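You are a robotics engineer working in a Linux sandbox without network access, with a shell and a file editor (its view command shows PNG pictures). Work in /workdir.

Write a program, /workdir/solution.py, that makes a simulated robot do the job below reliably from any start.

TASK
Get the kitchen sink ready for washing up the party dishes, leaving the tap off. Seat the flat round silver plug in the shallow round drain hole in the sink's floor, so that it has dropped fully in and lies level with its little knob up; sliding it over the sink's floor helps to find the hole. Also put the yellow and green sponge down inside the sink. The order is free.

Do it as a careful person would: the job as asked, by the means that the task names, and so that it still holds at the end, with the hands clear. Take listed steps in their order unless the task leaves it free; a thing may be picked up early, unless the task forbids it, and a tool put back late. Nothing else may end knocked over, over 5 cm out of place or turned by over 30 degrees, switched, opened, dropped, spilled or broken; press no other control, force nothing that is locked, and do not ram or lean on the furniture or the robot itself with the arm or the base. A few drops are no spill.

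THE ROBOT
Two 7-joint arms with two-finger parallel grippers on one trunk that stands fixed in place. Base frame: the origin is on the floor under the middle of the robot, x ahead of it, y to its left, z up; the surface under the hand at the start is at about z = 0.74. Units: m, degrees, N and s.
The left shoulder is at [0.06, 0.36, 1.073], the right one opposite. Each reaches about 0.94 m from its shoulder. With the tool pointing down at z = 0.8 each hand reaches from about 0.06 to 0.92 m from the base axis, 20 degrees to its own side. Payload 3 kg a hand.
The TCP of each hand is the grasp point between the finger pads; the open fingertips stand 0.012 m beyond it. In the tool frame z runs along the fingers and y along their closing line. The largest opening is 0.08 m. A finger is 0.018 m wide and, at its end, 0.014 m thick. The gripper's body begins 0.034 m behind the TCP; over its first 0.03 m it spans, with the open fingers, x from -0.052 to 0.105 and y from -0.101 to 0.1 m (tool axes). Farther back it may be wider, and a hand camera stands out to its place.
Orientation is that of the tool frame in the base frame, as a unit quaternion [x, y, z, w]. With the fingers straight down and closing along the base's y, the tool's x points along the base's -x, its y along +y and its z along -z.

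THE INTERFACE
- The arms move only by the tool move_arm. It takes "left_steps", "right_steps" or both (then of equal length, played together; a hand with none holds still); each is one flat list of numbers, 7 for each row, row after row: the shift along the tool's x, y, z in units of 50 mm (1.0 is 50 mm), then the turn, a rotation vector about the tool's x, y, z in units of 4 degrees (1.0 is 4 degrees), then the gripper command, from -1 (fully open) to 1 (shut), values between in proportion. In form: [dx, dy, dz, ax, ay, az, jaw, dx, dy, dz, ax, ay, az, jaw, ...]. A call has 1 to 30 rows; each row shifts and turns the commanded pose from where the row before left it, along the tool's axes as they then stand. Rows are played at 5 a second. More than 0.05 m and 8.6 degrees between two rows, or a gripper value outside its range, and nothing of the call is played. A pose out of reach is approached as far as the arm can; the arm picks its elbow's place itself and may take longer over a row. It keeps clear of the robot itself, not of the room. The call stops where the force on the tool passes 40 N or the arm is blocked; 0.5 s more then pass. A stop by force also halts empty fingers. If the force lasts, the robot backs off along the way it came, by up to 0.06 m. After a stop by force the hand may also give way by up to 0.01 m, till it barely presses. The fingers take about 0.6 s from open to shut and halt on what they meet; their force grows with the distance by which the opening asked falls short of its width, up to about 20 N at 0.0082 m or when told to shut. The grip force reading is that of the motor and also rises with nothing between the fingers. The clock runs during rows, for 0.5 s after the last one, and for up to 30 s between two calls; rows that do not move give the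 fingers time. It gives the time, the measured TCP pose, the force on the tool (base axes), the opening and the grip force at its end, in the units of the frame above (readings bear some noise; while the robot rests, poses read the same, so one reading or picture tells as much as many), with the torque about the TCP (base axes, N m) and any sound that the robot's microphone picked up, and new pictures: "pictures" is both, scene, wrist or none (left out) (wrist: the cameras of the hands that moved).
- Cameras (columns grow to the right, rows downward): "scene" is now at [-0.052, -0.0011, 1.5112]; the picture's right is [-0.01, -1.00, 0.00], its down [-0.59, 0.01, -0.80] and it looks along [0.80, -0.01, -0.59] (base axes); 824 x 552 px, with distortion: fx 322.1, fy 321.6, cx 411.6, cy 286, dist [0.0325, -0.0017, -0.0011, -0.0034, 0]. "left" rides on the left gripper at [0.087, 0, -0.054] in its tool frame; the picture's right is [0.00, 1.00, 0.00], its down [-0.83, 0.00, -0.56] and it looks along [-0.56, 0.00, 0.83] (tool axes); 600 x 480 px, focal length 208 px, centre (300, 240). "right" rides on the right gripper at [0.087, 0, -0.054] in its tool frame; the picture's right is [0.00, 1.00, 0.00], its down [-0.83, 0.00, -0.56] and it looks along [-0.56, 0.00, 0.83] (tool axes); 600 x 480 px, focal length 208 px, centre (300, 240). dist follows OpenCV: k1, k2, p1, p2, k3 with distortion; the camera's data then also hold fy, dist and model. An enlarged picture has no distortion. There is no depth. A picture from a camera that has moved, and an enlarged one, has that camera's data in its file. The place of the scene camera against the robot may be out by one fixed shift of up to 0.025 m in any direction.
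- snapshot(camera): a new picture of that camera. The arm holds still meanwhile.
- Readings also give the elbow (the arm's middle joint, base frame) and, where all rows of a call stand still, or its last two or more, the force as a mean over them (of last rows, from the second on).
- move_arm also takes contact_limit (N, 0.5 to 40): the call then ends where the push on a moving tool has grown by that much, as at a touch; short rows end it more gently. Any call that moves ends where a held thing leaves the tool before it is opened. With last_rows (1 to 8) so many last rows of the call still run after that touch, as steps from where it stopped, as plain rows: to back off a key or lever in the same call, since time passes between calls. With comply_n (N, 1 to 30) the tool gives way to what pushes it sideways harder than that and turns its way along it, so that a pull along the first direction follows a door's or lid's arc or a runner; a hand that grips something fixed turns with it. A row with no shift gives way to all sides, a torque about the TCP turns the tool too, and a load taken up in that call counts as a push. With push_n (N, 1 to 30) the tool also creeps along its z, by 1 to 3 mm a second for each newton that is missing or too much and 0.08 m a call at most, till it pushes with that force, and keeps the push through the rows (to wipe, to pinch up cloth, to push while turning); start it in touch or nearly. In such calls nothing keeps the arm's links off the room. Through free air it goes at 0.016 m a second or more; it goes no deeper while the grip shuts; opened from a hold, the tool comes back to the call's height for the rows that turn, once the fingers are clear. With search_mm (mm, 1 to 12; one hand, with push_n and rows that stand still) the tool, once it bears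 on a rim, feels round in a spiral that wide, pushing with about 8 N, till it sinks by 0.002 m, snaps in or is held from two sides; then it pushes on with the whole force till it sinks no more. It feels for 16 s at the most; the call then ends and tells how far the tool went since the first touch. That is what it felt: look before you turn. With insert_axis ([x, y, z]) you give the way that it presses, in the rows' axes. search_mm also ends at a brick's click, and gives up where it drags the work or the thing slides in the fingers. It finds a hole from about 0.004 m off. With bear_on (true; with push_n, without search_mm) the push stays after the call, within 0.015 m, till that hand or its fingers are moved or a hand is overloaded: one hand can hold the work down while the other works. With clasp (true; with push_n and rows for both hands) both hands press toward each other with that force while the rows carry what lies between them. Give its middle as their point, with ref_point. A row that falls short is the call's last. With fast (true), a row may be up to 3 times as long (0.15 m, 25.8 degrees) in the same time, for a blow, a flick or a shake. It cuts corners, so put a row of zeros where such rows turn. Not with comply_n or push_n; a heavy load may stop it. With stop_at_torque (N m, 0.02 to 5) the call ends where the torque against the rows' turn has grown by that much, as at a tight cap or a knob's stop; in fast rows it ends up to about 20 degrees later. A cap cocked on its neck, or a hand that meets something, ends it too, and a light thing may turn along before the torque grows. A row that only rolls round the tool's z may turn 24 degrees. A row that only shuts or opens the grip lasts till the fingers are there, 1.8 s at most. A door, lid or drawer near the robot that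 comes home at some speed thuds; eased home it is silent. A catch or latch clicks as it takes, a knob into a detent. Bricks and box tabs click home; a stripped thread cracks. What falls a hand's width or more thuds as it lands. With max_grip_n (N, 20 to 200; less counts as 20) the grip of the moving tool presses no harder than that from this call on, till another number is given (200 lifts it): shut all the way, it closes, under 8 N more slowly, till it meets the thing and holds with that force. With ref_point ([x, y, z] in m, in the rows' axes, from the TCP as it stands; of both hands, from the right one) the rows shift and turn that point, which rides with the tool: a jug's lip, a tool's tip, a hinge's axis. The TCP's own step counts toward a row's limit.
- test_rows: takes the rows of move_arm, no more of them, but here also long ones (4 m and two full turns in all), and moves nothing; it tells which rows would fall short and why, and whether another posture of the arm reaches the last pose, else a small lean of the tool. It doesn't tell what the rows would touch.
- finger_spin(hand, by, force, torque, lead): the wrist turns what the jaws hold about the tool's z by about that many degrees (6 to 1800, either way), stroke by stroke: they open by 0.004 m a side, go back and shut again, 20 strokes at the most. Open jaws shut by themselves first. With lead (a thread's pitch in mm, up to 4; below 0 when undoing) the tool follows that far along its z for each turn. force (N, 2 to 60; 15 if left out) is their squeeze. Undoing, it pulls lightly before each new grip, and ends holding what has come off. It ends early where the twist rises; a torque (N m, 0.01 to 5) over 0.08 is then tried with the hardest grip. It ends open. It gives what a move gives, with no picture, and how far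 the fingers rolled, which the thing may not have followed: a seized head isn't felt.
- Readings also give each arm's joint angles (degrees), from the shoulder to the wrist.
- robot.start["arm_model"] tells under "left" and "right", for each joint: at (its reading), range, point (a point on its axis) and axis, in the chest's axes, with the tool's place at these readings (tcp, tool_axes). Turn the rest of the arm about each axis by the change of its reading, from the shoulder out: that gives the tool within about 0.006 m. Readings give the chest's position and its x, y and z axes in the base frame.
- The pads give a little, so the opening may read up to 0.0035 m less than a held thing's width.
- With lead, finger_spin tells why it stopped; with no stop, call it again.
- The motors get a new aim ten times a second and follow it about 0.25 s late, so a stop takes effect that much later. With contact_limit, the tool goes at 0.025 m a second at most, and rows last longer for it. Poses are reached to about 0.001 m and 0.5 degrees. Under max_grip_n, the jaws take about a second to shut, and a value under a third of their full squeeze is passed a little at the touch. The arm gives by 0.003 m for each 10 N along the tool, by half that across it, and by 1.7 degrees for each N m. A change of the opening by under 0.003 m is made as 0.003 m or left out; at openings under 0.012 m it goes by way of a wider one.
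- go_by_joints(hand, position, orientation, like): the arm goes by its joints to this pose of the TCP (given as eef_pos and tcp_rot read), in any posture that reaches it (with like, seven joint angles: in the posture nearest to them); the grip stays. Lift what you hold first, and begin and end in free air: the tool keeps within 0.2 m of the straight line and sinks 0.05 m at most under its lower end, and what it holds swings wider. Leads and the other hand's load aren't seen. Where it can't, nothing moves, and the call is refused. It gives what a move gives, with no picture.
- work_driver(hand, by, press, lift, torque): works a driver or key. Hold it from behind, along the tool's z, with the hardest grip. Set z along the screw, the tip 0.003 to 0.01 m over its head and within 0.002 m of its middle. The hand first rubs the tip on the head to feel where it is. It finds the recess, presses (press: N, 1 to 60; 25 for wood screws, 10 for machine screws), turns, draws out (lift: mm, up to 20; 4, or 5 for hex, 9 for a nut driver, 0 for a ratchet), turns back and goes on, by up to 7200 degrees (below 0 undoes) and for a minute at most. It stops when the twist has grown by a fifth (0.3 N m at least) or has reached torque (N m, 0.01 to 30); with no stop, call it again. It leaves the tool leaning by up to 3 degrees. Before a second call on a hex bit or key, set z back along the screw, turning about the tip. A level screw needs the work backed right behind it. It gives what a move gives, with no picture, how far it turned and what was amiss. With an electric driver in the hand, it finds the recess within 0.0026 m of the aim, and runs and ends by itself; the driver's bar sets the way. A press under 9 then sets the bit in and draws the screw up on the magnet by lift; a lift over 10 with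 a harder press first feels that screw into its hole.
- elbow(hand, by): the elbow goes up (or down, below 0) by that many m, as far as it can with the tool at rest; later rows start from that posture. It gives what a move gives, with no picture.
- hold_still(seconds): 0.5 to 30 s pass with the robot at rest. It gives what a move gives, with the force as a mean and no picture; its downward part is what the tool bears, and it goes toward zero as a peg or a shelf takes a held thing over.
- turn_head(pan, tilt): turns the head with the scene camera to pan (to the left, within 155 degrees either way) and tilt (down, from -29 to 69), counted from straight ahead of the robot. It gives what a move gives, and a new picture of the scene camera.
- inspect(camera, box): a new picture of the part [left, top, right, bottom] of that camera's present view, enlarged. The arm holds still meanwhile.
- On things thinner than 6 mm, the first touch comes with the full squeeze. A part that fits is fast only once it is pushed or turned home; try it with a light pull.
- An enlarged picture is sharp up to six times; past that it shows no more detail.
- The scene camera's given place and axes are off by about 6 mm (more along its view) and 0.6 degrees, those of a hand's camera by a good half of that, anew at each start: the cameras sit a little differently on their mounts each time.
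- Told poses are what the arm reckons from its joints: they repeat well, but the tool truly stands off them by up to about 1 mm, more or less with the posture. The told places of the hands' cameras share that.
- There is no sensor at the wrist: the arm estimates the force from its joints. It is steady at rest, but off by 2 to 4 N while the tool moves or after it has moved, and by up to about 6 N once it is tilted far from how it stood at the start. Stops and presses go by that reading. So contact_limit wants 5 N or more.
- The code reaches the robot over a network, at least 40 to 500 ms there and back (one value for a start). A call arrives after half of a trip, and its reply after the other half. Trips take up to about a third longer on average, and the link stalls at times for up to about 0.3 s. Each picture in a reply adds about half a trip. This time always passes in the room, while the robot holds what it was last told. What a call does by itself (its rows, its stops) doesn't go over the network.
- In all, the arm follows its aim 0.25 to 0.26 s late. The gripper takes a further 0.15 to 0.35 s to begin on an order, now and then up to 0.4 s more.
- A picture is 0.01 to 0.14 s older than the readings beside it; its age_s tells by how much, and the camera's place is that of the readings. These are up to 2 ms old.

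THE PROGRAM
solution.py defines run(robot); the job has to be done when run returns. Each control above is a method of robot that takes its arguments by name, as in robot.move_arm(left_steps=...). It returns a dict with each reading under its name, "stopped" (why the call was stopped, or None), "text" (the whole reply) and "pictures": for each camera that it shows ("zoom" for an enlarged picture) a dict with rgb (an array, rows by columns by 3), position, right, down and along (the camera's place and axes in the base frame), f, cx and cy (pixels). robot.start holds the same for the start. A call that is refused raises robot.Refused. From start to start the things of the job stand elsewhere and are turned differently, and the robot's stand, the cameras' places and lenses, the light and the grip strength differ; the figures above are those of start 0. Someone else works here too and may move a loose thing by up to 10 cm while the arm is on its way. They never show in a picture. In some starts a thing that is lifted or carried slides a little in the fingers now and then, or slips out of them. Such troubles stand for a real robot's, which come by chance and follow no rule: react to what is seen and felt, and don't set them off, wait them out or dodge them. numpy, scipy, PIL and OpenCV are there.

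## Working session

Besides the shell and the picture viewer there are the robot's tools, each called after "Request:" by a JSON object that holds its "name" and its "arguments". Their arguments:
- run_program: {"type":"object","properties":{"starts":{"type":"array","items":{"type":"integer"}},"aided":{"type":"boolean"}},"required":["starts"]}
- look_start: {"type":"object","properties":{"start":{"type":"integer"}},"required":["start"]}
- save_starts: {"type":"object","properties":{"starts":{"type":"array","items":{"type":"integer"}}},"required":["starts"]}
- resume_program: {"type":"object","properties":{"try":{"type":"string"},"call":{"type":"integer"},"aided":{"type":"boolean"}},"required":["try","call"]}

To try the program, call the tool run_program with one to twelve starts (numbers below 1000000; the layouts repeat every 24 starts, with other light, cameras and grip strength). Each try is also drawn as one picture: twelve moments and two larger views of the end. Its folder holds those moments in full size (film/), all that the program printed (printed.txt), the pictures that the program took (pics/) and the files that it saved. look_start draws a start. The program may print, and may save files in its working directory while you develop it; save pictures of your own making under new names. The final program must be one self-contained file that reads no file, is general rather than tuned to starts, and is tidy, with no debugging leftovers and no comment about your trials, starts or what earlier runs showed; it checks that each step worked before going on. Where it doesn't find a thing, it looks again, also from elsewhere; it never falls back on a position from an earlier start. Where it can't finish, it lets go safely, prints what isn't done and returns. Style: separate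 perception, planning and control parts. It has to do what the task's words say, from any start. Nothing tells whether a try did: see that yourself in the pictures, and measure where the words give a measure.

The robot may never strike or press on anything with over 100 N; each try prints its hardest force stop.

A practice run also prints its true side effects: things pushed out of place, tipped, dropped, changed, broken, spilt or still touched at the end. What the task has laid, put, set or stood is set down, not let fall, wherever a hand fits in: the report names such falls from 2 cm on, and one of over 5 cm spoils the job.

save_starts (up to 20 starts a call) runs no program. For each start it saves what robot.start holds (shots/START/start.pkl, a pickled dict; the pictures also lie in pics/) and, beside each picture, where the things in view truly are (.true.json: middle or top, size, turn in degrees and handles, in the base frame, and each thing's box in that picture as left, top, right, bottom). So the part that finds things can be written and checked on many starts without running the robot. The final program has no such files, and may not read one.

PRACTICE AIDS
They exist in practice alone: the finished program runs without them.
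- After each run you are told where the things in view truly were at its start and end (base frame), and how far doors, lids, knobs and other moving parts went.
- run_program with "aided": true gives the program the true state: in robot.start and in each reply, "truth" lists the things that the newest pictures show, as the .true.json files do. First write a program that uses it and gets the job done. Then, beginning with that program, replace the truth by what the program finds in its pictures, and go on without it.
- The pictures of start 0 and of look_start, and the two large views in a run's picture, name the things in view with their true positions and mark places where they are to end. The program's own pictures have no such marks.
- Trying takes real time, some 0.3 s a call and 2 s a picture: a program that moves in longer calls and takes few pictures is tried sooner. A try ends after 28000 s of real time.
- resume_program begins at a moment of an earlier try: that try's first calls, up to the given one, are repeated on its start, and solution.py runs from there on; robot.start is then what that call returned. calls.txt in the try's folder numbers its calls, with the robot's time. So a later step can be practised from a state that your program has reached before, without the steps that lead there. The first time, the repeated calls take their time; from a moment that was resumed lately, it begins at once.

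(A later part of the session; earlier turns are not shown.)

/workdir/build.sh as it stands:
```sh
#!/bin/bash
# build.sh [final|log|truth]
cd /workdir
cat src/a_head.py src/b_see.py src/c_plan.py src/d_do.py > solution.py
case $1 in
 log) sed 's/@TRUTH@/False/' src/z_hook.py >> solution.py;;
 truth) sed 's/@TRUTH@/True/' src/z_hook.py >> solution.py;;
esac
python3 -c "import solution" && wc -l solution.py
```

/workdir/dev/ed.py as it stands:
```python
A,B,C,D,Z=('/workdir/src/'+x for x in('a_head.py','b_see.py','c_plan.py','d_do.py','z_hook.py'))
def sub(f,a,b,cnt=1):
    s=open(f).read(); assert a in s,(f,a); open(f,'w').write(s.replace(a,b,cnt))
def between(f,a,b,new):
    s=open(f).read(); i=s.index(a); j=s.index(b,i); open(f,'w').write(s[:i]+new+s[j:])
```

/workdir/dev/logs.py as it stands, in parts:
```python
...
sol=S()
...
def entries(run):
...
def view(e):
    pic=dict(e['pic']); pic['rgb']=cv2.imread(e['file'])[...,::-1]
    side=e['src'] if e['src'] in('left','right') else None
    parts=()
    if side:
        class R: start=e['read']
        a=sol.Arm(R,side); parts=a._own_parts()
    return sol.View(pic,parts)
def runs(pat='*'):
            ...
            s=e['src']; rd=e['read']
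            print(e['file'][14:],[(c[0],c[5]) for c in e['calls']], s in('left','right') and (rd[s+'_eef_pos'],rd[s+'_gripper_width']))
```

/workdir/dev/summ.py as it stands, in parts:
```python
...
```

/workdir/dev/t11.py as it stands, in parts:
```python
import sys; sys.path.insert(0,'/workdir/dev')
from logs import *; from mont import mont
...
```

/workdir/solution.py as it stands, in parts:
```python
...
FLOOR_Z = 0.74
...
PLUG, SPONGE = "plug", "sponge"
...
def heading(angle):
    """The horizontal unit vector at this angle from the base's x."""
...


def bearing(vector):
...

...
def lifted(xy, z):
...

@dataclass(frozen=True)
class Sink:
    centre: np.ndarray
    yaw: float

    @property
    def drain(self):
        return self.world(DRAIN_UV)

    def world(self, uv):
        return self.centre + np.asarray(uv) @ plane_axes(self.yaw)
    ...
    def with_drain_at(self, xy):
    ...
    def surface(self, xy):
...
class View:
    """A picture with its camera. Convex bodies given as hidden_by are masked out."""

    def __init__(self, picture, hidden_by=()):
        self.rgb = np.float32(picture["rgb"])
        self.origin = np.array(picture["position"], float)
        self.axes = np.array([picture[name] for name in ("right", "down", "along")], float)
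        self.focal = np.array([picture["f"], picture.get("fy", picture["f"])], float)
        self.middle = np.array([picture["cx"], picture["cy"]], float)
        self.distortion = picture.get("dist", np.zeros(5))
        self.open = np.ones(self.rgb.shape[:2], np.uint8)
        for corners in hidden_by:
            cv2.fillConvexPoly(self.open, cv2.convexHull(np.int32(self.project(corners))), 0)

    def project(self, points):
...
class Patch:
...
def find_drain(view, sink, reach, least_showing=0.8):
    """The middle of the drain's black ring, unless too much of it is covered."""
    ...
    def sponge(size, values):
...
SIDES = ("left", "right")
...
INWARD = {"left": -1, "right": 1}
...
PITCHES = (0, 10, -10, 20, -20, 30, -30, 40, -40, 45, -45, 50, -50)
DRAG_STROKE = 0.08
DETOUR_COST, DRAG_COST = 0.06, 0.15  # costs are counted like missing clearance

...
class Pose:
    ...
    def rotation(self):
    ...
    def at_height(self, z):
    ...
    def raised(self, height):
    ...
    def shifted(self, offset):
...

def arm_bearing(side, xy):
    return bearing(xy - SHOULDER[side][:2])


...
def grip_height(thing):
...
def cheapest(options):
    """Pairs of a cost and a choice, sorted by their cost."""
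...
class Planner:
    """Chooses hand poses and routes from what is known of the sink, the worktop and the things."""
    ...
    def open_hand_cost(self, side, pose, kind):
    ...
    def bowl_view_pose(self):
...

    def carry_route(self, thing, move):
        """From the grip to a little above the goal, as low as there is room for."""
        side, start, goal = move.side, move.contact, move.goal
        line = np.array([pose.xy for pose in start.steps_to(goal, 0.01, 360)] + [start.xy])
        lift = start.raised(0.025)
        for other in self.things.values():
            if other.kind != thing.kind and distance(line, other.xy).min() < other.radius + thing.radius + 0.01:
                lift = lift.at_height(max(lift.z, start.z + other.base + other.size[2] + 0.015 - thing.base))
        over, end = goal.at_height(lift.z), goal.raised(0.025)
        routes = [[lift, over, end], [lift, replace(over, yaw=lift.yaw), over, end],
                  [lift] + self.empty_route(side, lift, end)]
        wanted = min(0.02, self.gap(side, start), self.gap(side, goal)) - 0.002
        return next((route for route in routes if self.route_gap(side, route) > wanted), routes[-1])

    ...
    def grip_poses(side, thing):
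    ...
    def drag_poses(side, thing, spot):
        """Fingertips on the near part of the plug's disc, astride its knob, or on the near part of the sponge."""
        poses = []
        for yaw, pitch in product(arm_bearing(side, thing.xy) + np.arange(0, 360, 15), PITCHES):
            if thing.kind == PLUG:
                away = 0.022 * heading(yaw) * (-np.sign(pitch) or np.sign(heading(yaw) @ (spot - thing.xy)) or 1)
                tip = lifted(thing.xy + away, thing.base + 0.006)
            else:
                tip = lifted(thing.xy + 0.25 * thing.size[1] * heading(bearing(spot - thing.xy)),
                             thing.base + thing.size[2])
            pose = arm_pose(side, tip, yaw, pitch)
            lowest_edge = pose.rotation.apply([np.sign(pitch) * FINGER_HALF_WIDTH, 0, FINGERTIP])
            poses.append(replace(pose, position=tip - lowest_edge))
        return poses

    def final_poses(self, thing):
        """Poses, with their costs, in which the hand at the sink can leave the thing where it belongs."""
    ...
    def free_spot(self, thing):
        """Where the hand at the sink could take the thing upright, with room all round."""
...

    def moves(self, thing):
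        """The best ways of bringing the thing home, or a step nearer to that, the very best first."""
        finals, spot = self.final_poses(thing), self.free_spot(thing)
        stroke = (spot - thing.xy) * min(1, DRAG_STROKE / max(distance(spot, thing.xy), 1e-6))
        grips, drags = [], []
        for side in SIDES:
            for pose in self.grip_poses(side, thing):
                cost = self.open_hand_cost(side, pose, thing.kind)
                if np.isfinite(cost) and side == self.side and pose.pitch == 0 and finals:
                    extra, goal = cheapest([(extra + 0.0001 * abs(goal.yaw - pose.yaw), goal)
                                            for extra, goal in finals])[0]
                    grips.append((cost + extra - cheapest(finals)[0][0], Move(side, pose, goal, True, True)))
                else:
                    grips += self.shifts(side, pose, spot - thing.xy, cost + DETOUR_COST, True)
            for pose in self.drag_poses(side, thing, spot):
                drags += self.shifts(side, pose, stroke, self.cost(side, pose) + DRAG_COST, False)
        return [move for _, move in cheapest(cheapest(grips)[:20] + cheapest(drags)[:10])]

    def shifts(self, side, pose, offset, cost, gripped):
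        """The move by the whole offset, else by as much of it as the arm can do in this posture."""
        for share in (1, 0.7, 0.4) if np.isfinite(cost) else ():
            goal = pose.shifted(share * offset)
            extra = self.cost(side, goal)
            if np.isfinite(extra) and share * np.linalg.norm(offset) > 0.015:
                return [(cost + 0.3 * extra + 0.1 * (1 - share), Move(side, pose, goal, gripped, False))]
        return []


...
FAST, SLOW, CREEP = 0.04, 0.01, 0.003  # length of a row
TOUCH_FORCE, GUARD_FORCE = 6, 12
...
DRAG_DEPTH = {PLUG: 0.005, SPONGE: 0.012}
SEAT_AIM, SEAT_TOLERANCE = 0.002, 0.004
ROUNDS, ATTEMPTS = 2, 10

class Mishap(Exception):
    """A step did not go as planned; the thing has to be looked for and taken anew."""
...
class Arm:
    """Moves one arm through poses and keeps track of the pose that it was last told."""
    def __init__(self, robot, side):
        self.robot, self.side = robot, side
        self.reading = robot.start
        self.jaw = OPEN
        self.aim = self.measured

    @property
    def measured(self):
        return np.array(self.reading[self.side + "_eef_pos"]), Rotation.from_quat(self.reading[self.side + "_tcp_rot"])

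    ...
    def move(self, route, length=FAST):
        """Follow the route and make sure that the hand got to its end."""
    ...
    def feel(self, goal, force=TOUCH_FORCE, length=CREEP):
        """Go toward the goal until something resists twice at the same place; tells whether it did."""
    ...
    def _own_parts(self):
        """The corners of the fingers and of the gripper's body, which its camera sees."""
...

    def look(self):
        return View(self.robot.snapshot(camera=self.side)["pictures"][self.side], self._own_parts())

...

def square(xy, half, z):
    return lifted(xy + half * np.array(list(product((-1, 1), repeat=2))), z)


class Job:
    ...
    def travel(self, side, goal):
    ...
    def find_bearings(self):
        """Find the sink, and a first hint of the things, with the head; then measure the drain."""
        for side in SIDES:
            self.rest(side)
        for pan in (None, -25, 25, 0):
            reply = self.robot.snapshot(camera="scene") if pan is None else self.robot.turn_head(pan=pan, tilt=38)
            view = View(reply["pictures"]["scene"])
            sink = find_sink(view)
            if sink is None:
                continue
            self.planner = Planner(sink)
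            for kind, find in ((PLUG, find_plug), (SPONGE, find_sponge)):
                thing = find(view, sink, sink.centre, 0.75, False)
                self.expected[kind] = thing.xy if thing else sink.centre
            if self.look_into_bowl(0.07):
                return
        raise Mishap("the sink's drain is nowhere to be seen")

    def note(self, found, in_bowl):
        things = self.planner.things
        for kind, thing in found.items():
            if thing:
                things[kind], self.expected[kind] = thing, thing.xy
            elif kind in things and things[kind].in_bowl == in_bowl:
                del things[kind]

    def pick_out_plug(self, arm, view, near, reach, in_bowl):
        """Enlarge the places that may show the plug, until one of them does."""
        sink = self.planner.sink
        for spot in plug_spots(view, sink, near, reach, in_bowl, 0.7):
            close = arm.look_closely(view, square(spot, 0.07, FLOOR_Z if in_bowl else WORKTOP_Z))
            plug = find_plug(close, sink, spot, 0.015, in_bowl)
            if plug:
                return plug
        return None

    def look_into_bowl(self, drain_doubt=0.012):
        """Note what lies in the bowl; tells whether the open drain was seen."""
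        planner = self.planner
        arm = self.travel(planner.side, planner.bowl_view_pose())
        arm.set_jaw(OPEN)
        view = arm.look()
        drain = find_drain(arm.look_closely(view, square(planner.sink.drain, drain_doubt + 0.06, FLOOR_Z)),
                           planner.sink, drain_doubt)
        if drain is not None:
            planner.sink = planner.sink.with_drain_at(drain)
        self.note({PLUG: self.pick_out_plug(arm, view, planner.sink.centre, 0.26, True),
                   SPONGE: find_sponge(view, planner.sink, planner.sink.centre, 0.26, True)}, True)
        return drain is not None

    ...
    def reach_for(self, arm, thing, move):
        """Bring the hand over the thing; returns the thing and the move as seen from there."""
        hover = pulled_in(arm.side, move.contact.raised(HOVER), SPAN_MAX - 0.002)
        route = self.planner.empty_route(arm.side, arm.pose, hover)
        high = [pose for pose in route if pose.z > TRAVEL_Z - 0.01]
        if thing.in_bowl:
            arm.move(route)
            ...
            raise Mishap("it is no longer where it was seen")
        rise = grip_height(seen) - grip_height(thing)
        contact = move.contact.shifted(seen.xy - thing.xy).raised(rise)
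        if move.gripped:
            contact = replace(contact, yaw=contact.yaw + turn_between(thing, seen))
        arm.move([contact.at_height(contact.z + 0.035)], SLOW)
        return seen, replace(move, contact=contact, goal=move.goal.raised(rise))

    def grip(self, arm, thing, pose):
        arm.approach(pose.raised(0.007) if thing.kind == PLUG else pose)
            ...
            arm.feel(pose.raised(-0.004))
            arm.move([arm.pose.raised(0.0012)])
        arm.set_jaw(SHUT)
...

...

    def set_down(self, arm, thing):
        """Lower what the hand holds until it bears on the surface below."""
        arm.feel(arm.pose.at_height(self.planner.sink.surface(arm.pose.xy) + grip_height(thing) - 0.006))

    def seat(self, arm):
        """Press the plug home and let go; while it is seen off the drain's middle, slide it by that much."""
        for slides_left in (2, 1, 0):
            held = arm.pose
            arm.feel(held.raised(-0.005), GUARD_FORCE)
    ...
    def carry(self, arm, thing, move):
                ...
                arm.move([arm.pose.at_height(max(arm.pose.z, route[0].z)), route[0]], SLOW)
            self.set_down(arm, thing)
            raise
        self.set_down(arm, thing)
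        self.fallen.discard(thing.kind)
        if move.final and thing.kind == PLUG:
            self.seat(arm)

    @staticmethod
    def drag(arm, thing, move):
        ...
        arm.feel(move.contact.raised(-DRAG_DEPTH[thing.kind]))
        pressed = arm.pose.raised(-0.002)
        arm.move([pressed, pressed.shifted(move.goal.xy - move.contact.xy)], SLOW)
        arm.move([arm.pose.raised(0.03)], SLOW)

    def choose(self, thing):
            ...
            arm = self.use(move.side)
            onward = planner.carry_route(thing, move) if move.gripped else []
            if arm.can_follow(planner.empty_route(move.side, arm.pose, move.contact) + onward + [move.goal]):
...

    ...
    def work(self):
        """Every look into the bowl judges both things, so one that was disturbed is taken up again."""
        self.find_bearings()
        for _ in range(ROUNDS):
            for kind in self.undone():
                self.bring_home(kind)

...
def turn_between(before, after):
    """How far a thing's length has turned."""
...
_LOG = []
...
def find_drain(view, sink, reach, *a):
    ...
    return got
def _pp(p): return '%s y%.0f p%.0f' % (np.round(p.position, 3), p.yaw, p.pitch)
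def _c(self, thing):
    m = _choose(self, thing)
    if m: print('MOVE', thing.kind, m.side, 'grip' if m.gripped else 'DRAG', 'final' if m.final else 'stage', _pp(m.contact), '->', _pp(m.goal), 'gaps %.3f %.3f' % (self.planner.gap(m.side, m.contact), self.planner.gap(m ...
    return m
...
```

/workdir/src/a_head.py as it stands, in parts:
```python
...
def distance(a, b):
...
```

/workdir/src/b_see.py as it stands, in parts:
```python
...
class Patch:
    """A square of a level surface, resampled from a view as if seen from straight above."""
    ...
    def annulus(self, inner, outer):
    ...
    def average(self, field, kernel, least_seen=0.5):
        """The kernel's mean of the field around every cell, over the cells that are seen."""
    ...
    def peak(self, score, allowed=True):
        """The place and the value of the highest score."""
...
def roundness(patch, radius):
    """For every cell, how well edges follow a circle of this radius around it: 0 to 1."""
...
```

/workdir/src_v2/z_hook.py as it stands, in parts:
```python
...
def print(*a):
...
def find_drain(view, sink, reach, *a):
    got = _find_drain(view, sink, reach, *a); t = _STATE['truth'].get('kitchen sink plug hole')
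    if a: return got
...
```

View /tmp/m.png

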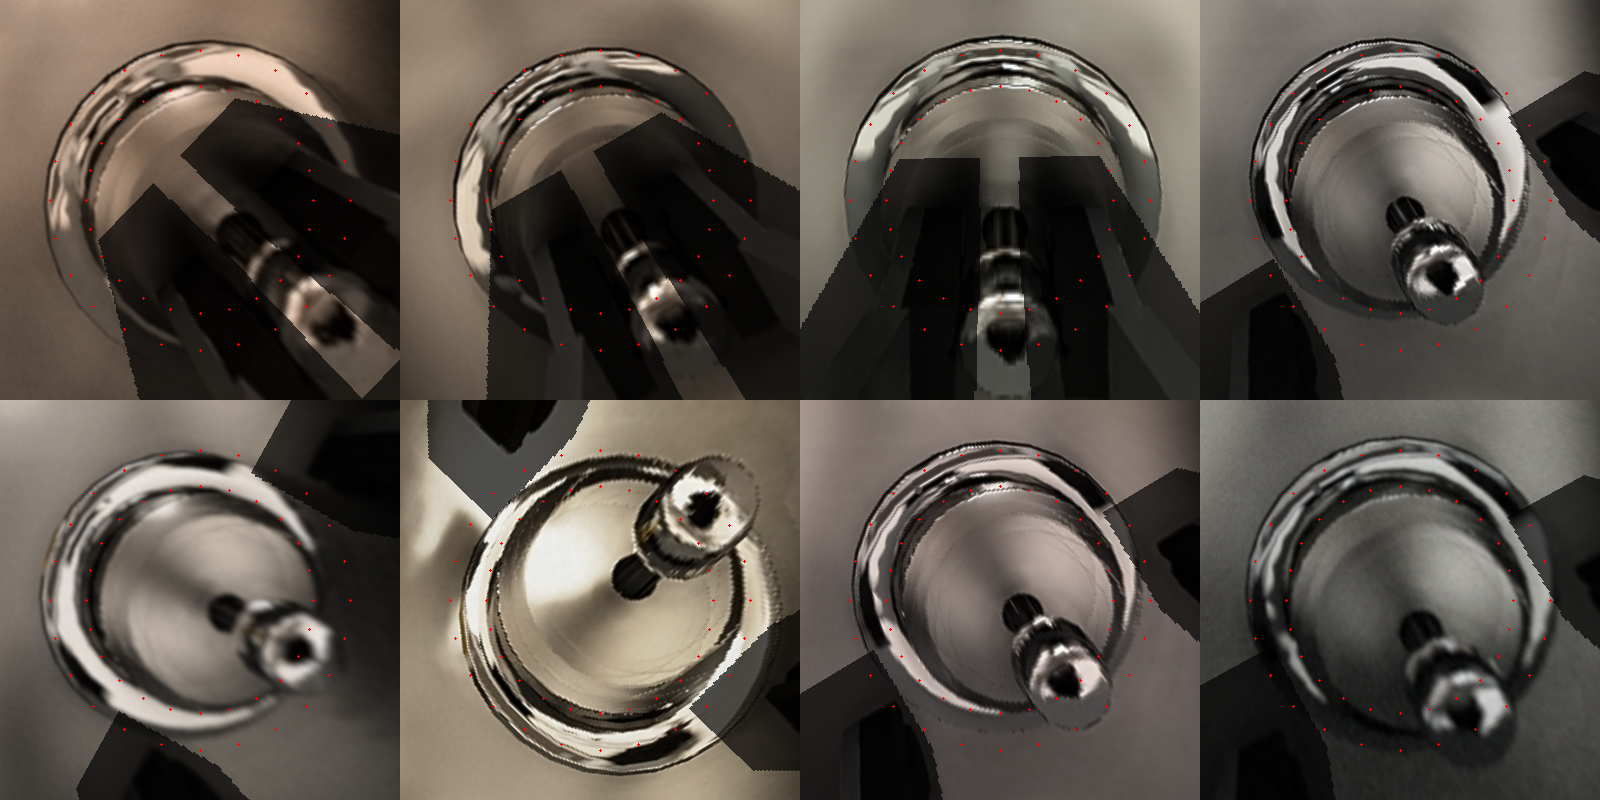

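```bash
cd /workdir && cat > dev/t10.py <<'E'
import sys; sys.path.insert(0,'/workdir/dev')
from logs import *
s=sol
def edges(patch):
    image = np.log(cv2.GaussianBlur(patch.rgb, (0, 0), 0.7) + 25)
    slope = cv2.Sobel(image, cv2.CV_32F, 0, 1) / 8 + 1j * cv2.Sobel(image, cv2.CV_32F, 1, 0) / 8
    return (slope ** 2).mean(-1) / ((np.abs(slope) ** 2).mean(-1) + 0.06 ** 2)
E_=[]
for r in runs(sys.argv[1]):
    for e in entries(r):
        side=e['src']
        if side not in('left','right') or e['cam']=='zoom': continue
        p=np.array(e['read'][side+'_eef_pos']); t=e['truth'].get('plug')
        if p[2]>0.85 or not t or t['centre'][2]>0.8 or e['read'][side+'_gripper_width']<0.05: continue
        d=e['truth'].get('kitchen sink plug hole')
        if not d: continue
        true=np.array(d['top'][:2])-t['centre'][:2]
        if np.linalg.norm(true)>0.02 or np.linalg.norm(p[:2]-d['top'][:2])>0.02: continue
        v=view(e); near=p[:2]
        out=[]; row=[]
        patch=s.Patch(v,near,0.08,s.FLOOR_Z)
        score=sum(s.roundness(s.Patch(v,near,0.08,s.FLOOR_Z+h,patch.cell),rad) for rad,h in s.PLUG_CIRCLES)
        pl,sp=patch.peak(score,s.distance(patch.xy,near)<0.012)
        for z,R in ((0.0,0.0445),(0.001,0.044)):
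            patch=s.Patch(v,near,0.08,s.FLOOR_Z+z); en=np.abs(edges(patch))
            for sc_ in (s.roundness(patch,R)-2*patch.average(en,patch.annulus(R+0.002,R+0.007)),
                        patch.average(en,patch.annulus(R-0.004,R+0.0005))-2*patch.average(en,patch.annulus(R+0.0015,R+0.006))):
                rim,sc=patch.peak(sc_,s.distance(patch.xy,near)<0.015)
                err=(rim-pl-true)*1000
                ax=np.array(v.axes[2][:2]); ax/=np.linalg.norm(ax)
                row.append([err@ax,ax[0]*err[1]-ax[1]*err[0]])
                out.append('%s %.2f'%(np.round(row[-1],1),sc))
        E_.append(row)
        print(r[14:],e['n'],'z%.3f'%(p[2]),'true',np.round(true*1000),'plug %.2f'%sp,*out)
print(np.round(np.mean(E_,0),1).tolist(),np.round(np.std(E_,0),1).tolist())
E
python3 dev/t10.py '*' 2>&1
```

```text
014_start100 69 z0.766 true [-1. -3.] plug 1.16 [ 3.  -0.3] 0.35 [ 1.7 -0.2] 0.46 [ 1.9 -0.1] 0.35 [ 0.6 -0. ] 0.46
014_start104 64 z0.767 true [-7. -3.] plug 1.49 [-2.4 -0.4] 0.44 [-2.4 -0.4] 0.49 [-3.6 -0.2] 0.44 [-3.6 -0.2] 0.50
014_start105 200 z0.767 true [-3.  6.] plug 1.10 [-0.  -0.4] 0.46 [-0.5 -0.1] 0.52 [-1.1 -0.3] 0.46 [-1.6 -0. ] 0.52
014_start105 216 z0.766 true [ 0. -3.] plug 1.23 [1.3 0.1] 0.45 [0.4 0.7] 0.49 [0.2 0.2] 0.44 [-0.2  0.5] 0.50
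014_start106 73 z0.768 true [-5. -1.] plug 1.19 [6.8 1.6] 0.27 [6.  0.2] 0.40 [5.8 1.8] 0.27 [4.9 0.3] 0.40
014_start107 43 z0.766 true [-3. -1.] plug 1.20 [-1.4  0.6] -0.05 [-2.8  1.4] 0.14 [-2.5  0.7] -0.03 [-3.4  1.3] 0.15
mismatch /workdir/runs/015_start18 5 4
016_start66 81 z0.765 true [ 2. -8.] plug 1.48 [-2.1  0.7] 0.23 [-2.5  1.1] 0.35 [-2.7  0.7] 0.24 [-3.1  1.1] 0.36
017_start48 229 z0.767 true [-1. -5.] plug 1.27 [ 7.2 -0.4] 0.27 [ 6.5 -0.2] 0.45 [ 6.6 -0.2] 0.27 [5.9 0. ] 0.45
017_start57 282 z0.768 true [4. 3.] plug 1.08 [-6.1  1.4] -0.31 [-4.5  1.4] -0.04 [-7.3  1.7] -0.30 [-5.7  1.7] -0.04
017_start66 62 z0.764 true [-1. -6.] plug 1.34 [-1.6  0.7] 0.25 [-2.9  0.8] 0.38 [-2.7  0.8] 0.28 [-4.   0.9] 0.39
[[0.5, 0.4], [-0.1, 0.5], [-0.5, 0.5], [-1.0, 0.5]] [[4.0, 0.7], [3.6, 0.6], [4.1, 0.7], [3.6, 0.6]]
```

```bash
cd /workdir && python3 - <<'E'
import sys; sys.path.insert(0,'dev')
from ed import *
# planning
sub(C,'DRAG_STROKE = 0.08\n','CARRY, SLIDE, DRAG = "carry", "slide", "drag"\nSLIDE_REACH, DRAG_STROKE = 0.015, 0.08\n')
between(C,'@dataclass(frozen=True)\nclass Move','def arm_bearing','''@dataclass(frozen=True)
class Move:
    """One handling of a thing from contact to goal: gripped and carried or slid, or dragged under the fingertips."""
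    way: str
    side: str
    contact: Pose
    goal: Pose


''')
sub(C,'''or on the near part of the sponge."""''','''or on the far part of the sponge."""''')
sub(C,'''                tip = lifted(thing.xy + 0.25 * thing.size[1] * heading(bearing(spot - thing.xy)),
''','''                tip = lifted(thing.xy + 0.15 * thing.size[1] * heading(bearing(thing.xy - spot)),
''')
between(C,'    def moves(self','    def shifts','''    def is_at_drain(self, kind, xy):
        return kind == PLUG and distance(xy, self.sink.drain) < SLIDE_REACH

    def moves(self, thing):
        """The best ways of bringing the thing home, or a step nearer to that, the very best first."""
        finals = cheapest(self.final_poses(thing))
        if self.is_at_drain(thing.kind, thing.xy):
            return [Move(SLIDE, self.side, goal.shifted(thing.xy - goal.xy), goal) for _, goal in finals]
        spot = self.free_spot(thing)
        stroke = (spot - thing.xy) * min(1, DRAG_STROKE / max(distance(spot, thing.xy), 1e-6))
        carries, drags = [], []
        for side in SIDES:
            for pose in self.grip_poses(side, thing):
                cost = self.open_hand_cost(side, pose, thing.kind)
                if np.isfinite(cost) and side == self.side and pose.pitch == 0 and finals:
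                    extra, goal = cheapest([(extra + 0.0001 * abs(goal.yaw - pose.yaw), goal)
                                            for extra, goal in finals])[0]
                    carries.append((cost + extra - finals[0][0], Move(CARRY, side, pose, goal)))
                else:
                    carries += self.shifts(CARRY, side, pose, spot - thing.xy, cost + DETOUR_COST)
            for pose in self.drag_poses(side, thing, spot):
                drags += self.shifts(DRAG, side, pose, stroke, self.cost(side, pose) + DRAG_COST)
        return [move for _, move in cheapest(cheapest(carries)[:20] + cheapest(drags)[:10])]

''')
sub(C,'def shifts(self, side, pose, offset, cost, gripped):','def shifts(self, way, side, pose, offset, cost):')
sub(C,'Move(side, pose, goal, gripped, False)','Move(way, side, pose, goal)')
# perception
sub(B,'''    """A picture with its camera. Convex bodies given as hidden_by are masked out."""

    def __init__(self, picture, hidden_by=()):''','''    """A picture with its camera, moved by offset. Convex bodies given as hidden_by are masked out."""

    def __init__(self, picture, offset=0.0, hidden_by=()):''')
sub(B,'self.origin = np.array(picture["position"], float)','self.origin = np.array(picture["position"], float) + offset')
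# control
sub(D,'SEAT_AIM, SEAT_TOLERANCE = 0.002, 0.004','SEAT_TOLERANCE = 0.003')
sub(D,'ROUNDS, ATTEMPTS = 2, 10','ROUNDS, ATTEMPTS = 2, 12')
sub(D,'''        self.aim = self.measured

    @property
    def measured''','''        self.aim = self.measured
        self.camera_offset = np.zeros(3)  # from its told place, in the tool's axes

    @property
    def measured''')
between(D,'    def look(self):','def square','''    def _view(self, picture):
        return View(picture, self.measured[1].apply(self.camera_offset), self._own_parts())

    def look(self):
        return self._view(self.robot.snapshot(camera=self.side)["pictures"][self.side])

    def look_closely(self, view, points):
        """An enlarged picture of the part of the view that holds these points."""
        pixels = np.clip(view.project(points), 0, np.array(view.open.shape[::-1]) - 1)
        box = [int(value) for value in (*pixels.min(0), *pixels.max(0))]
        return self._view(self.robot.inspect(camera=self.side, box=box)["pictures"]["zoom"])


''')
sub(D,'''        raise Mishap("the sink's drain is nowhere to be seen")
''','''        raise Mishap("the sink's drain is nowhere to be seen")

    def calibrate(self):
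        """The hand's camera sits a little off its told place: with the hand turned round, the drain seems to move."""
        planner = self.planner
        pose, first = planner.bowl_view_pose(), planner.sink.drain
        arm = self.travel(planner.side, replace(pose, yaw=pose.yaw + 180 * INWARD[planner.side]))
        second = self.pick_out_drain(arm, arm.look(), 0.025)
        if second is not None:
            arm.camera_offset = pose.rotation.inv().apply(lifted((second - first) / 2, 0))
            planner.sink = planner.sink.with_drain_at((first + second) / 2)
''')
sub(D,'''    def pick_out_plug(self''','''    def pick_out_drain(self, arm, view, doubt):
        sink = self.planner.sink
        return find_drain(arm.look_closely(view, square(sink.drain, doubt + 0.06, FLOOR_Z)), sink, doubt)

    def pick_out_plug(self''')
sub(D,'''        drain = find_drain(arm.look_closely(view, square(planner.sink.drain, drain_doubt + 0.06, FLOOR_Z)),
                           planner.sink, drain_doubt)
''','''        drain = self.pick_out_drain(arm, view, drain_doubt)
''')
sub(D,'''        self.find_bearings()
''','''        self.find_bearings()
        self.calibrate()
''')
between(D,'        rise = grip_height(seen)','    def grip(','''        shift, rise = seen.xy - thing.xy, grip_height(seen) - grip_height(thing)
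        contact = move.contact.shifted(shift).raised(rise)
        if move.way == CARRY:
            contact, goal = replace(contact, yaw=contact.yaw + turn_between(thing, seen)), move.goal.raised(rise)
        else:
            goal = move.goal.shifted(shift)
        arm.move([contact.raised(0.035)], SLOW)
        return seen, replace(move, contact=contact, goal=goal)

''')
sub(D,'arm.move([arm.pose.raised(0.0012)])','arm.move([arm.pose.at_height(arm.measured[0][2] + 0.0015)])')
between(D,'    def set_down(self','    def carry','''    def set_down(self, arm, thing):
        """Lower what the hand holds until it bears on the surface below; press the plug home in the drain."""
        arm.feel(arm.pose.at_height(self.planner.sink.surface(arm.pose.xy) + grip_height(thing) - 0.006))
        if self.planner.is_at_drain(thing.kind, arm.pose.xy):
            arm.feel(arm.pose.raised(-0.005), GUARD_FORCE)
        self.fallen.discard(thing.kind)

''')
sub(D,'''        self.set_down(arm, thing)
        self.fallen.discard(thing.kind)
        if move.final and thing.kind == PLUG:
            self.seat(arm)
''','''        self.set_down(arm, thing)

    def slide(self, arm, thing, move):
        self.grip(arm, thing, move.contact)
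        arm.move([move.goal.at_height(arm.pose.z)], CREEP)
        self.set_down(arm, thing)
''')
sub(D,'''        pressed = arm.pose.raised(-0.002)
        arm.move([pressed, pressed.shifted(move.goal.xy - move.contact.xy)], SLOW)
''','''        pressed = arm.pose.raised(-0.003)
        arm.move([pressed, move.goal.at_height(pressed.z)], SLOW)
''')
sub(D,'if move.gripped else []','if move.way == CARRY else []')
sub(D,'''            if move.gripped:
                self.carry(arm, thing, move)
            else:
                self.drag(arm, thing, move)
''','''            {CARRY: self.carry, SLIDE: self.slide, DRAG: self.drag}[move.way](arm, thing, move)
''')
sub(Z,"'grip' if m.gripped else 'DRAG', 'final' if m.final else 'stage'","m.way")
sub('dev/logs.py',"return sol.View(pic,parts)","return sol.View(pic,e.get('off',0.0),parts)")
sub(Z,"def _pp(p)","""_vw = Arm._view
def _view(self, picture):
    _LOG[-1]['off'] = self.measured[1].apply(self.camera_offset); return _vw(self, picture)
Arm._view = _view
def _pp(p)""")
E
cat > dev/forcedrag.py <<'E'
_moves = Planner.moves; _CNT = {}
def _m(self, thing):
    ms = _moves(self, thing); _CNT[thing.kind] = _CNT.get(thing.kind, 0) + 1
    d = [m for m in ms if m.way == DRAG]
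    return d if d and _CNT[thing.kind] <= 2 else ms
Planner.moves = _m
E
./build.sh log && cat dev/forcedrag.py >> solution.py
```

```text
1283 solution.py
```

Request:
{"name": "run_program", "arguments": {"starts": [90,57,31], "aided": true}}

```text
start 90: the program ran to its end; ended at 410 s after 177 calls; force stops 0; side effects: none; picture: runs/018_start90/film.png
truly, at the start (base frame, m): plug middle [0.931, -0.047, 0.923], turned 98.0 degrees; kitchen sink plug hole top [0.823, -0.39, 0.74], turned -90.0 degrees; sponge middle [0.778, 0.208, 0.926]; sink bowl inside top [0.793, -0.39, 0.74], turned -90.0 degrees; induction plate heat dial middle [0.577, 0.36, 0.947], turned to 210.0 degrees (shut 210.0, open 0.0); saucepan lid middle [0.773, 0.44, 1.09], turned -150.0 degrees; saucepan middle [0.701, 0.398, 1.024], turned -150.0 degrees; induction plate middle [0.753, 0.44, 0.942], turned -90.0 degrees
truly, at the end (base frame, m): plug middle [0.822, -0.391, 0.753], turned 98.0 degrees; kitchen sink plug hole top [0.823, -0.39, 0.74], turned -90.0 degrees; sponge middle [0.798, -0.527, 0.756]; sink bowl inside top [0.793, -0.39, 0.74], turned -90.0 degrees; induction plate heat dial middle [0.577, 0.36, 0.947], turned to 210.0 degrees (shut 210.0, open 0.0)
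truly, parts that move: induction plate heat dial turns from 210 (shut) to 0 (open) degrees: 210 at the start, 210 to 210 on the way, 210 at the end; tap lever turns from 0 (shut) to 40 (open) degrees: 0 at the start, 0 to 0 on the way, 0 at the end; tap spout turns from 0 (shut) to 60 (open) degrees: 60 at the start, 60 to 60 on the way, 60 at the end; top left drawer slides from 0 (shut) to 475 (open) mm: 0 at the start, 0 to 0 on the way, 0 at the end; second left drawer slides from 0 (shut) to 475 (open) mm: 0 at the start, 0 to 0 on the way, 0 at the end; right sink cupboard door turns from 0 (shut) to 94 (open) degrees: 0 at the start, 0 to 0 on the way, 0 at the end
Trying the plug again: it slipped out of the fingers.
Trying the plug again: it is no longer where it was seen.
The plug is seated in the drain and the sponge lies in the sink.

start 57: the program ran to its end; ended at 263 s after 132 calls; force stops 0; side effects: none; picture: runs/018_start57/film.png
truly, at the start (base frame, m): plug middle [0.835, 0.157, 0.923], turned -105.0 degrees; kitchen sink plug hole top [0.823, -0.29, 0.74], turned -90.0 degrees; sponge middle [0.551, 0.288, 0.926]; sink bowl inside top [0.793, -0.29, 0.74], turned -90.0 degrees; induction plate heat dial middle [0.577, 0.46, 0.947], turned to 210.0 degrees (shut 210.0, open 0.0)
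truly, at the end (base frame, m): plug middle [0.823, -0.293, 0.753], turned -107.0 degrees; kitchen sink plug hole top [0.823, -0.29, 0.74], turned -90.0 degrees; sponge middle [0.796, -0.418, 0.756]; sink bowl inside top [0.793, -0.29, 0.74], turned -90.0 degrees; induction plate heat dial middle [0.577, 0.46, 0.947], turned to 210.0 degrees (shut 210.0, open 0.0)
truly, parts that move: induction plate heat dial turns from 210 (shut) to 0 (open) degrees: 210 at the start, 210 to 210 on the way, 210 at the end; tap lever turns from 0 (shut) to 40 (open) degrees: 0 at the start, 0 to 0 on the way, 0 at the end; tap spout turns from 0 (shut) to 60 (open) degrees: 60 at the start, 60 to 60 on the way, 60 at the end; top left drawer slides from 0 (shut) to 475 (open) mm: 0 at the start, 0 to 0 on the way, 0 at the end; second left drawer slides from 0 (shut) to 475 (open) mm: 0 at the start, 0 to 0 on the way, 0 at the end; right sink cupboard door turns from 0 (shut) to 94 (open) degrees: 0 at the start, 0 to 0 on the way, 0 at the end
The plug is seated in the drain and the sponge lies in the sink.

start 31: the program ran to its end; ended at 238 s after 127 calls; force stops 0; side effects: none; picture: runs/018_start31/film.png
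truly, at the start (base frame, m): plug middle [0.458, 0.489, 0.923], turned -148.0 degrees; kitchen sink plug hole top [0.822, 0.341, 0.74], turned -45.0 degrees; sponge middle [0.3, 0.499, 0.926]; sink bowl inside top [0.801, 0.32, 0.74], turned -45.0 degrees; induction plate heat dial middle [0.118, 0.698, 0.947], turned to 210.0 degrees (shut 210.0, open 0.0)
truly, at the end (base frame, m): plug middle [0.823, 0.342, 0.753], turned -153.0 degrees; kitchen sink plug hole top [0.822, 0.341, 0.74], turned -45.0 degrees; sponge middle [0.702, 0.375, 0.756]; sink bowl inside top [0.801, 0.32, 0.74], turned -45.0 degrees
truly, parts that move: induction plate heat dial turns from 210 (shut) to 0 (open) degrees: 210 at the start, 210 to 210 on the way, 210 at the end; tap lever turns from 0 (shut) to 40 (open) degrees: 0 at the start, 0 to 0 on the way, 0 at the end; tap spout turns from 0 (shut) to 60 (open) degrees: 60 at the start, 60 to 60 on the way, 60 at the end; top left drawer slides from 0 (shut) to 475 (open) mm: 0 at the start, 0 to 0 on the way, 0 at the end; second left drawer slides from 0 (shut) to 475 (open) mm: 0 at the start, 0 to 0 on the way, 0 at the end; left sink cupboard door turns from 0 (shut) to 94 (open) degrees: 0 at the start, 0 to 0 on the way, 0 at the end
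Trying the plug again: it slipped out of the fingers.
The plug is seated in the drain and the sponge lies in the sink.
```

```bash
cd /workdir && python3 dev/summ.py runs/018_*; for r in runs/018_*; do echo $r; grep -h "see drain \[\|plug top r0.015\|plug bowl r0.015 \[\|sponge top r0.350" $r/trace.txt | cut -c1-130 | awk '{k=$0; sub(/.*true/,"",k); if(k!=p[$3]||$2=="drain")print; p[$3]=k}'; done
```

```text
== runs/018_start31
   plug left carry [0.459 0.49 0.93 ] y18 p0 -> [0.823 0.342 0.76 ] y16 p0 gaps 0.047 0.050
      LOST  #29 t55.8 l rows 15 -> [0.5996, 0.4328, 0.9557] w 0.0000 F [-0.8, 0.4, 1.4] E [0.18, 0.42, 1.3
   plug left drag [0.494 0.462 0.928] y13 p0 -> [0.478 0.472 0.928] y13 p0 gaps 0.045 0.045
   plug left carry [0.509 0.471 0.93 ] y-91 p0 -> [0.823 0.342 0.76 ] y-89 p0 gaps 0.047 0.050
   sponge left drag [0.286 0.49 0.955] y30 p-10 -> [0.352 0.536 0.955] y30 p-10 gaps 0.072 0.072
   sponge left drag [0.353 0.538 0.954] y31 p0 -> [0.379 0.552 0.954] y31 p0 gaps 0.071 0.071
   sponge left carry [0.385 0.554 0.929] y11 p0 -> [0.702 0.375 0.759] y1 p0 gaps 0.046 0.012
   > The plug is seated in the drain and the sponge lies in the sink.
== runs/018_start57
   plug left drag [0.816 0.162 0.928] y-15 p0 -> [0.752 0.114 0.928] y-15 p0 gaps 0.045 0.045
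   plug left drag [0.752 0.11 0.928] y-4 p0 -> [0.684 0.069 0.928] y-4 p0 gaps 0.045 0.045
   plug right carry [0.704 0.068 0.93 ] y34 p0 -> [ 0.824 -0.291 0.76 ] y31 p0 gaps 0.047 0.050
   sponge left drag [0.548 0.297 0.954] y-8 p0 -> [0.564 0.218 0.954] y-8 p0 gaps 0.060 0.071
   sponge left drag [0.56 0.218 0.954] y-17 p0 -> [0.565 0.199 0.954] y-17 p0 gaps 0.071 0.071
   sponge right carry [0.567 0.191 0.929] y-39 p0 -> [ 0.796 -0.422 0.759] y-74 p0 gaps 0.046 0.033
   > The plug is seated in the drain and the sponge lies in the sink.
== runs/018_start90
   plug right drag [ 0.906 -0.054 0.931] y200 p-40 -> [ 0.826 -0.059 0.931] y200 p-40 gaps 0.022 0.022
   plug right drag [ 0.89 -0.057 0.931] y200 p-30 -> [ 0.81 -0.064 0.931] y200 p-30 gaps 0.033 0.033
   plug right carry [ 0.898 -0.049 0.932] y200 p-40 -> [ 0.74 -0.051 0.932] y200 p-40 gaps 0.023 0.023
      LOST  #61 t151.9 r rows 5 -> [0.7397, -0.0509, 0.9586] w 0.0000 F [3.0, -1.9, -0.1] E [0.29, -0.3, 1
   plug right carry [ 0.781 -0.052 0.93 ] y38 p0 -> [ 0.823 -0.39 0.76 ] y31 p0 gaps 0.047 0.050
   > Trying the plug again: it is no longer where it was seen.
   plug right carry [ 0.874 -0.051 0.932] y186 p-30 -> [ 0.745 -0.056 0.932] y186 p-30 gaps 0.034 0.034
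   plug right carry [ 0.74 -0.056 0.93 ] y24 p0 -> [ 0.823 -0.39 0.76 ] y31 p0 gaps 0.047 0.050
   sponge left drag [0.786 0.212 0.954] y78 p0 -> [0.728 0.156 0.954] y78 p0 gaps 0.050 0.071
   sponge left drag [0.728 0.154 0.954] y-18 p0 -> [0.664 0.106 0.954] y-18 p0 gaps 0.070 0.071
   sponge right carry [0.651 0.103 0.929] y-68 p0 -> [ 0.795 -0.52 0.759] y-74 p0 gaps 0.046 0.033
   > The plug is seated in the drain and the sponge lies in the sink.
runs/018_start31
    see drain [0.82   0.3414] err [-2.   0.4]
    see drain [0.8265 0.3419] err [4.5 0.9]
    see #15 plug top r0.015 [0.4591 0.49  ] err [1.1, 1.0] true [0.458, 0.489, 0.923] tilt 0 top None
    see #15 sponge top r0.350 [0.3003 0.4984] err [0.3, -0.6] yaw 0 h 0.032 true [0.3, 0.499, 0.926] tilt None top 0.942
    see #34 plug top r0.015 [0.5152 0.4675] err [0.2, 0.5] true [0.515, 0.467, 0.923] tilt 0 top None
    see #51 plug top r0.015 [0.5092 0.4714] err [1.2, 1.4] true [0.508, 0.47, 0.923] tilt 0 top None
    see #75 plug bowl r0.015 [0.8229 0.3432] err [-0.1, 1.2] true [0.823, 0.342, 0.753] tilt 0 top None
    see #92 sponge top r0.350 [0.3616 0.5427] err [-1.4, -0.3] yaw 1 h 0.032 true [0.363, 0.543, 0.926] tilt None top 0.942
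    see #107 sponge top r0.350 [0.3851 0.5543] err [-1.9, -0.7] yaw 1 h 0.032 true [0.387, 0.555, 0.926] tilt None top 0.942
runs/018_start57
    see drain [ 0.8196 -0.2947] err [-3.4 -4.7]
    see drain [ 0.8275 -0.2873] err [4.5 2.7]
    see #16 plug top r0.015 [0.8373 0.1566] err [2.3, -0.4] true [0.835, 0.157, 0.923] tilt 0 top None
    see #16 sponge top r0.350 [0.5512 0.265 ] err [0.2, -23.0] yaw 87 h 0.032 true [0.551, 0.288, 0.926] tilt None top 0.942
    see #33 plug top r0.015 [0.7742 0.1085] err [2.2, -1.5] true [0.772, 0.11, 0.923] tilt 0 top None
    see #52 plug top r0.015 [0.7035 0.0679] err [1.5, -1.1] true [0.702, 0.069, 0.923] tilt 0 top None
    see #75 plug bowl r0.015 [ 0.8238 -0.2938] err [0.8, -0.8] true [0.823, -0.293, 0.753] tilt 0 top None
    see #95 sponge top r0.350 [0.5625 0.209 ] err [-0.5, -2.0] yaw 0 h 0.032 true [0.563, 0.211, 0.926] tilt None top 0.942
    see #113 sponge top r0.350 [0.5666 0.191 ] err [-0.4, -3.0] yaw 0 h 0.032 true [0.567, 0.194, 0.926] tilt None top 0.942
runs/018_start90
    see drain [ 0.8205 -0.3888] err [-2.5  1.2]
    see drain [ 0.8245 -0.3908] err [ 1.5 -0.8]
    see #15 plug top r0.015 [ 0.9271 -0.0466] err [-3.9, 0.4] true [0.931, -0.047, 0.923] tilt 0 top None
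    see #15 sponge top r0.350 [0.7717 0.199 ] err [-6.3, -9.0] yaw -5 h 0.032 true [0.778, 0.208, 0.926] tilt None top 0.942
    see #31 plug top r0.015 [ 0.9089 -0.0501] err [-4.1, -0.1] true [0.913, -0.05, 0.923] tilt 0 top None
    see #47 plug top r0.015 [ 0.8982 -0.0492] err [-3.8, -0.2] true [0.902, -0.049, 0.923] tilt 0 top None
    see #67 plug top r0.015 [ 0.7814 -0.0519] err [-2.6, 0.1] true [0.784, -0.052, 0.923] tilt 0 top None
    see #75 plug top r0.015 [ 0.874  -0.0513] err [-3.0, -0.3] true [0.877, -0.051, 0.923] tilt 0 top None
    see #97 plug top r0.015 [ 0.7404 -0.0563] err [-1.6, -0.3] true [0.742, -0.056, 0.923] tilt 0 top None
    see #120 plug bowl r0.015 [ 0.8201 -0.3904] err [-1.9, 0.6] true [0.822, -0.391, 0.753] tilt 0 top None
    see #139 sponge top r0.350 [0.7208 0.148 ] err [0.8, -3.0] yaw 0 h 0.032 true [0.72, 0.151, 0.926] tilt None top 0.942
    see #156 sponge top r0.350 [0.6512 0.103 ] err [-2.8, -3.0] yaw 0 h 0.032 true [0.654, 0.106, 0.926] tilt None top 0.942
```

```bash
cd /workdir && ./build.sh log
```

```text
1283 solution.py
```

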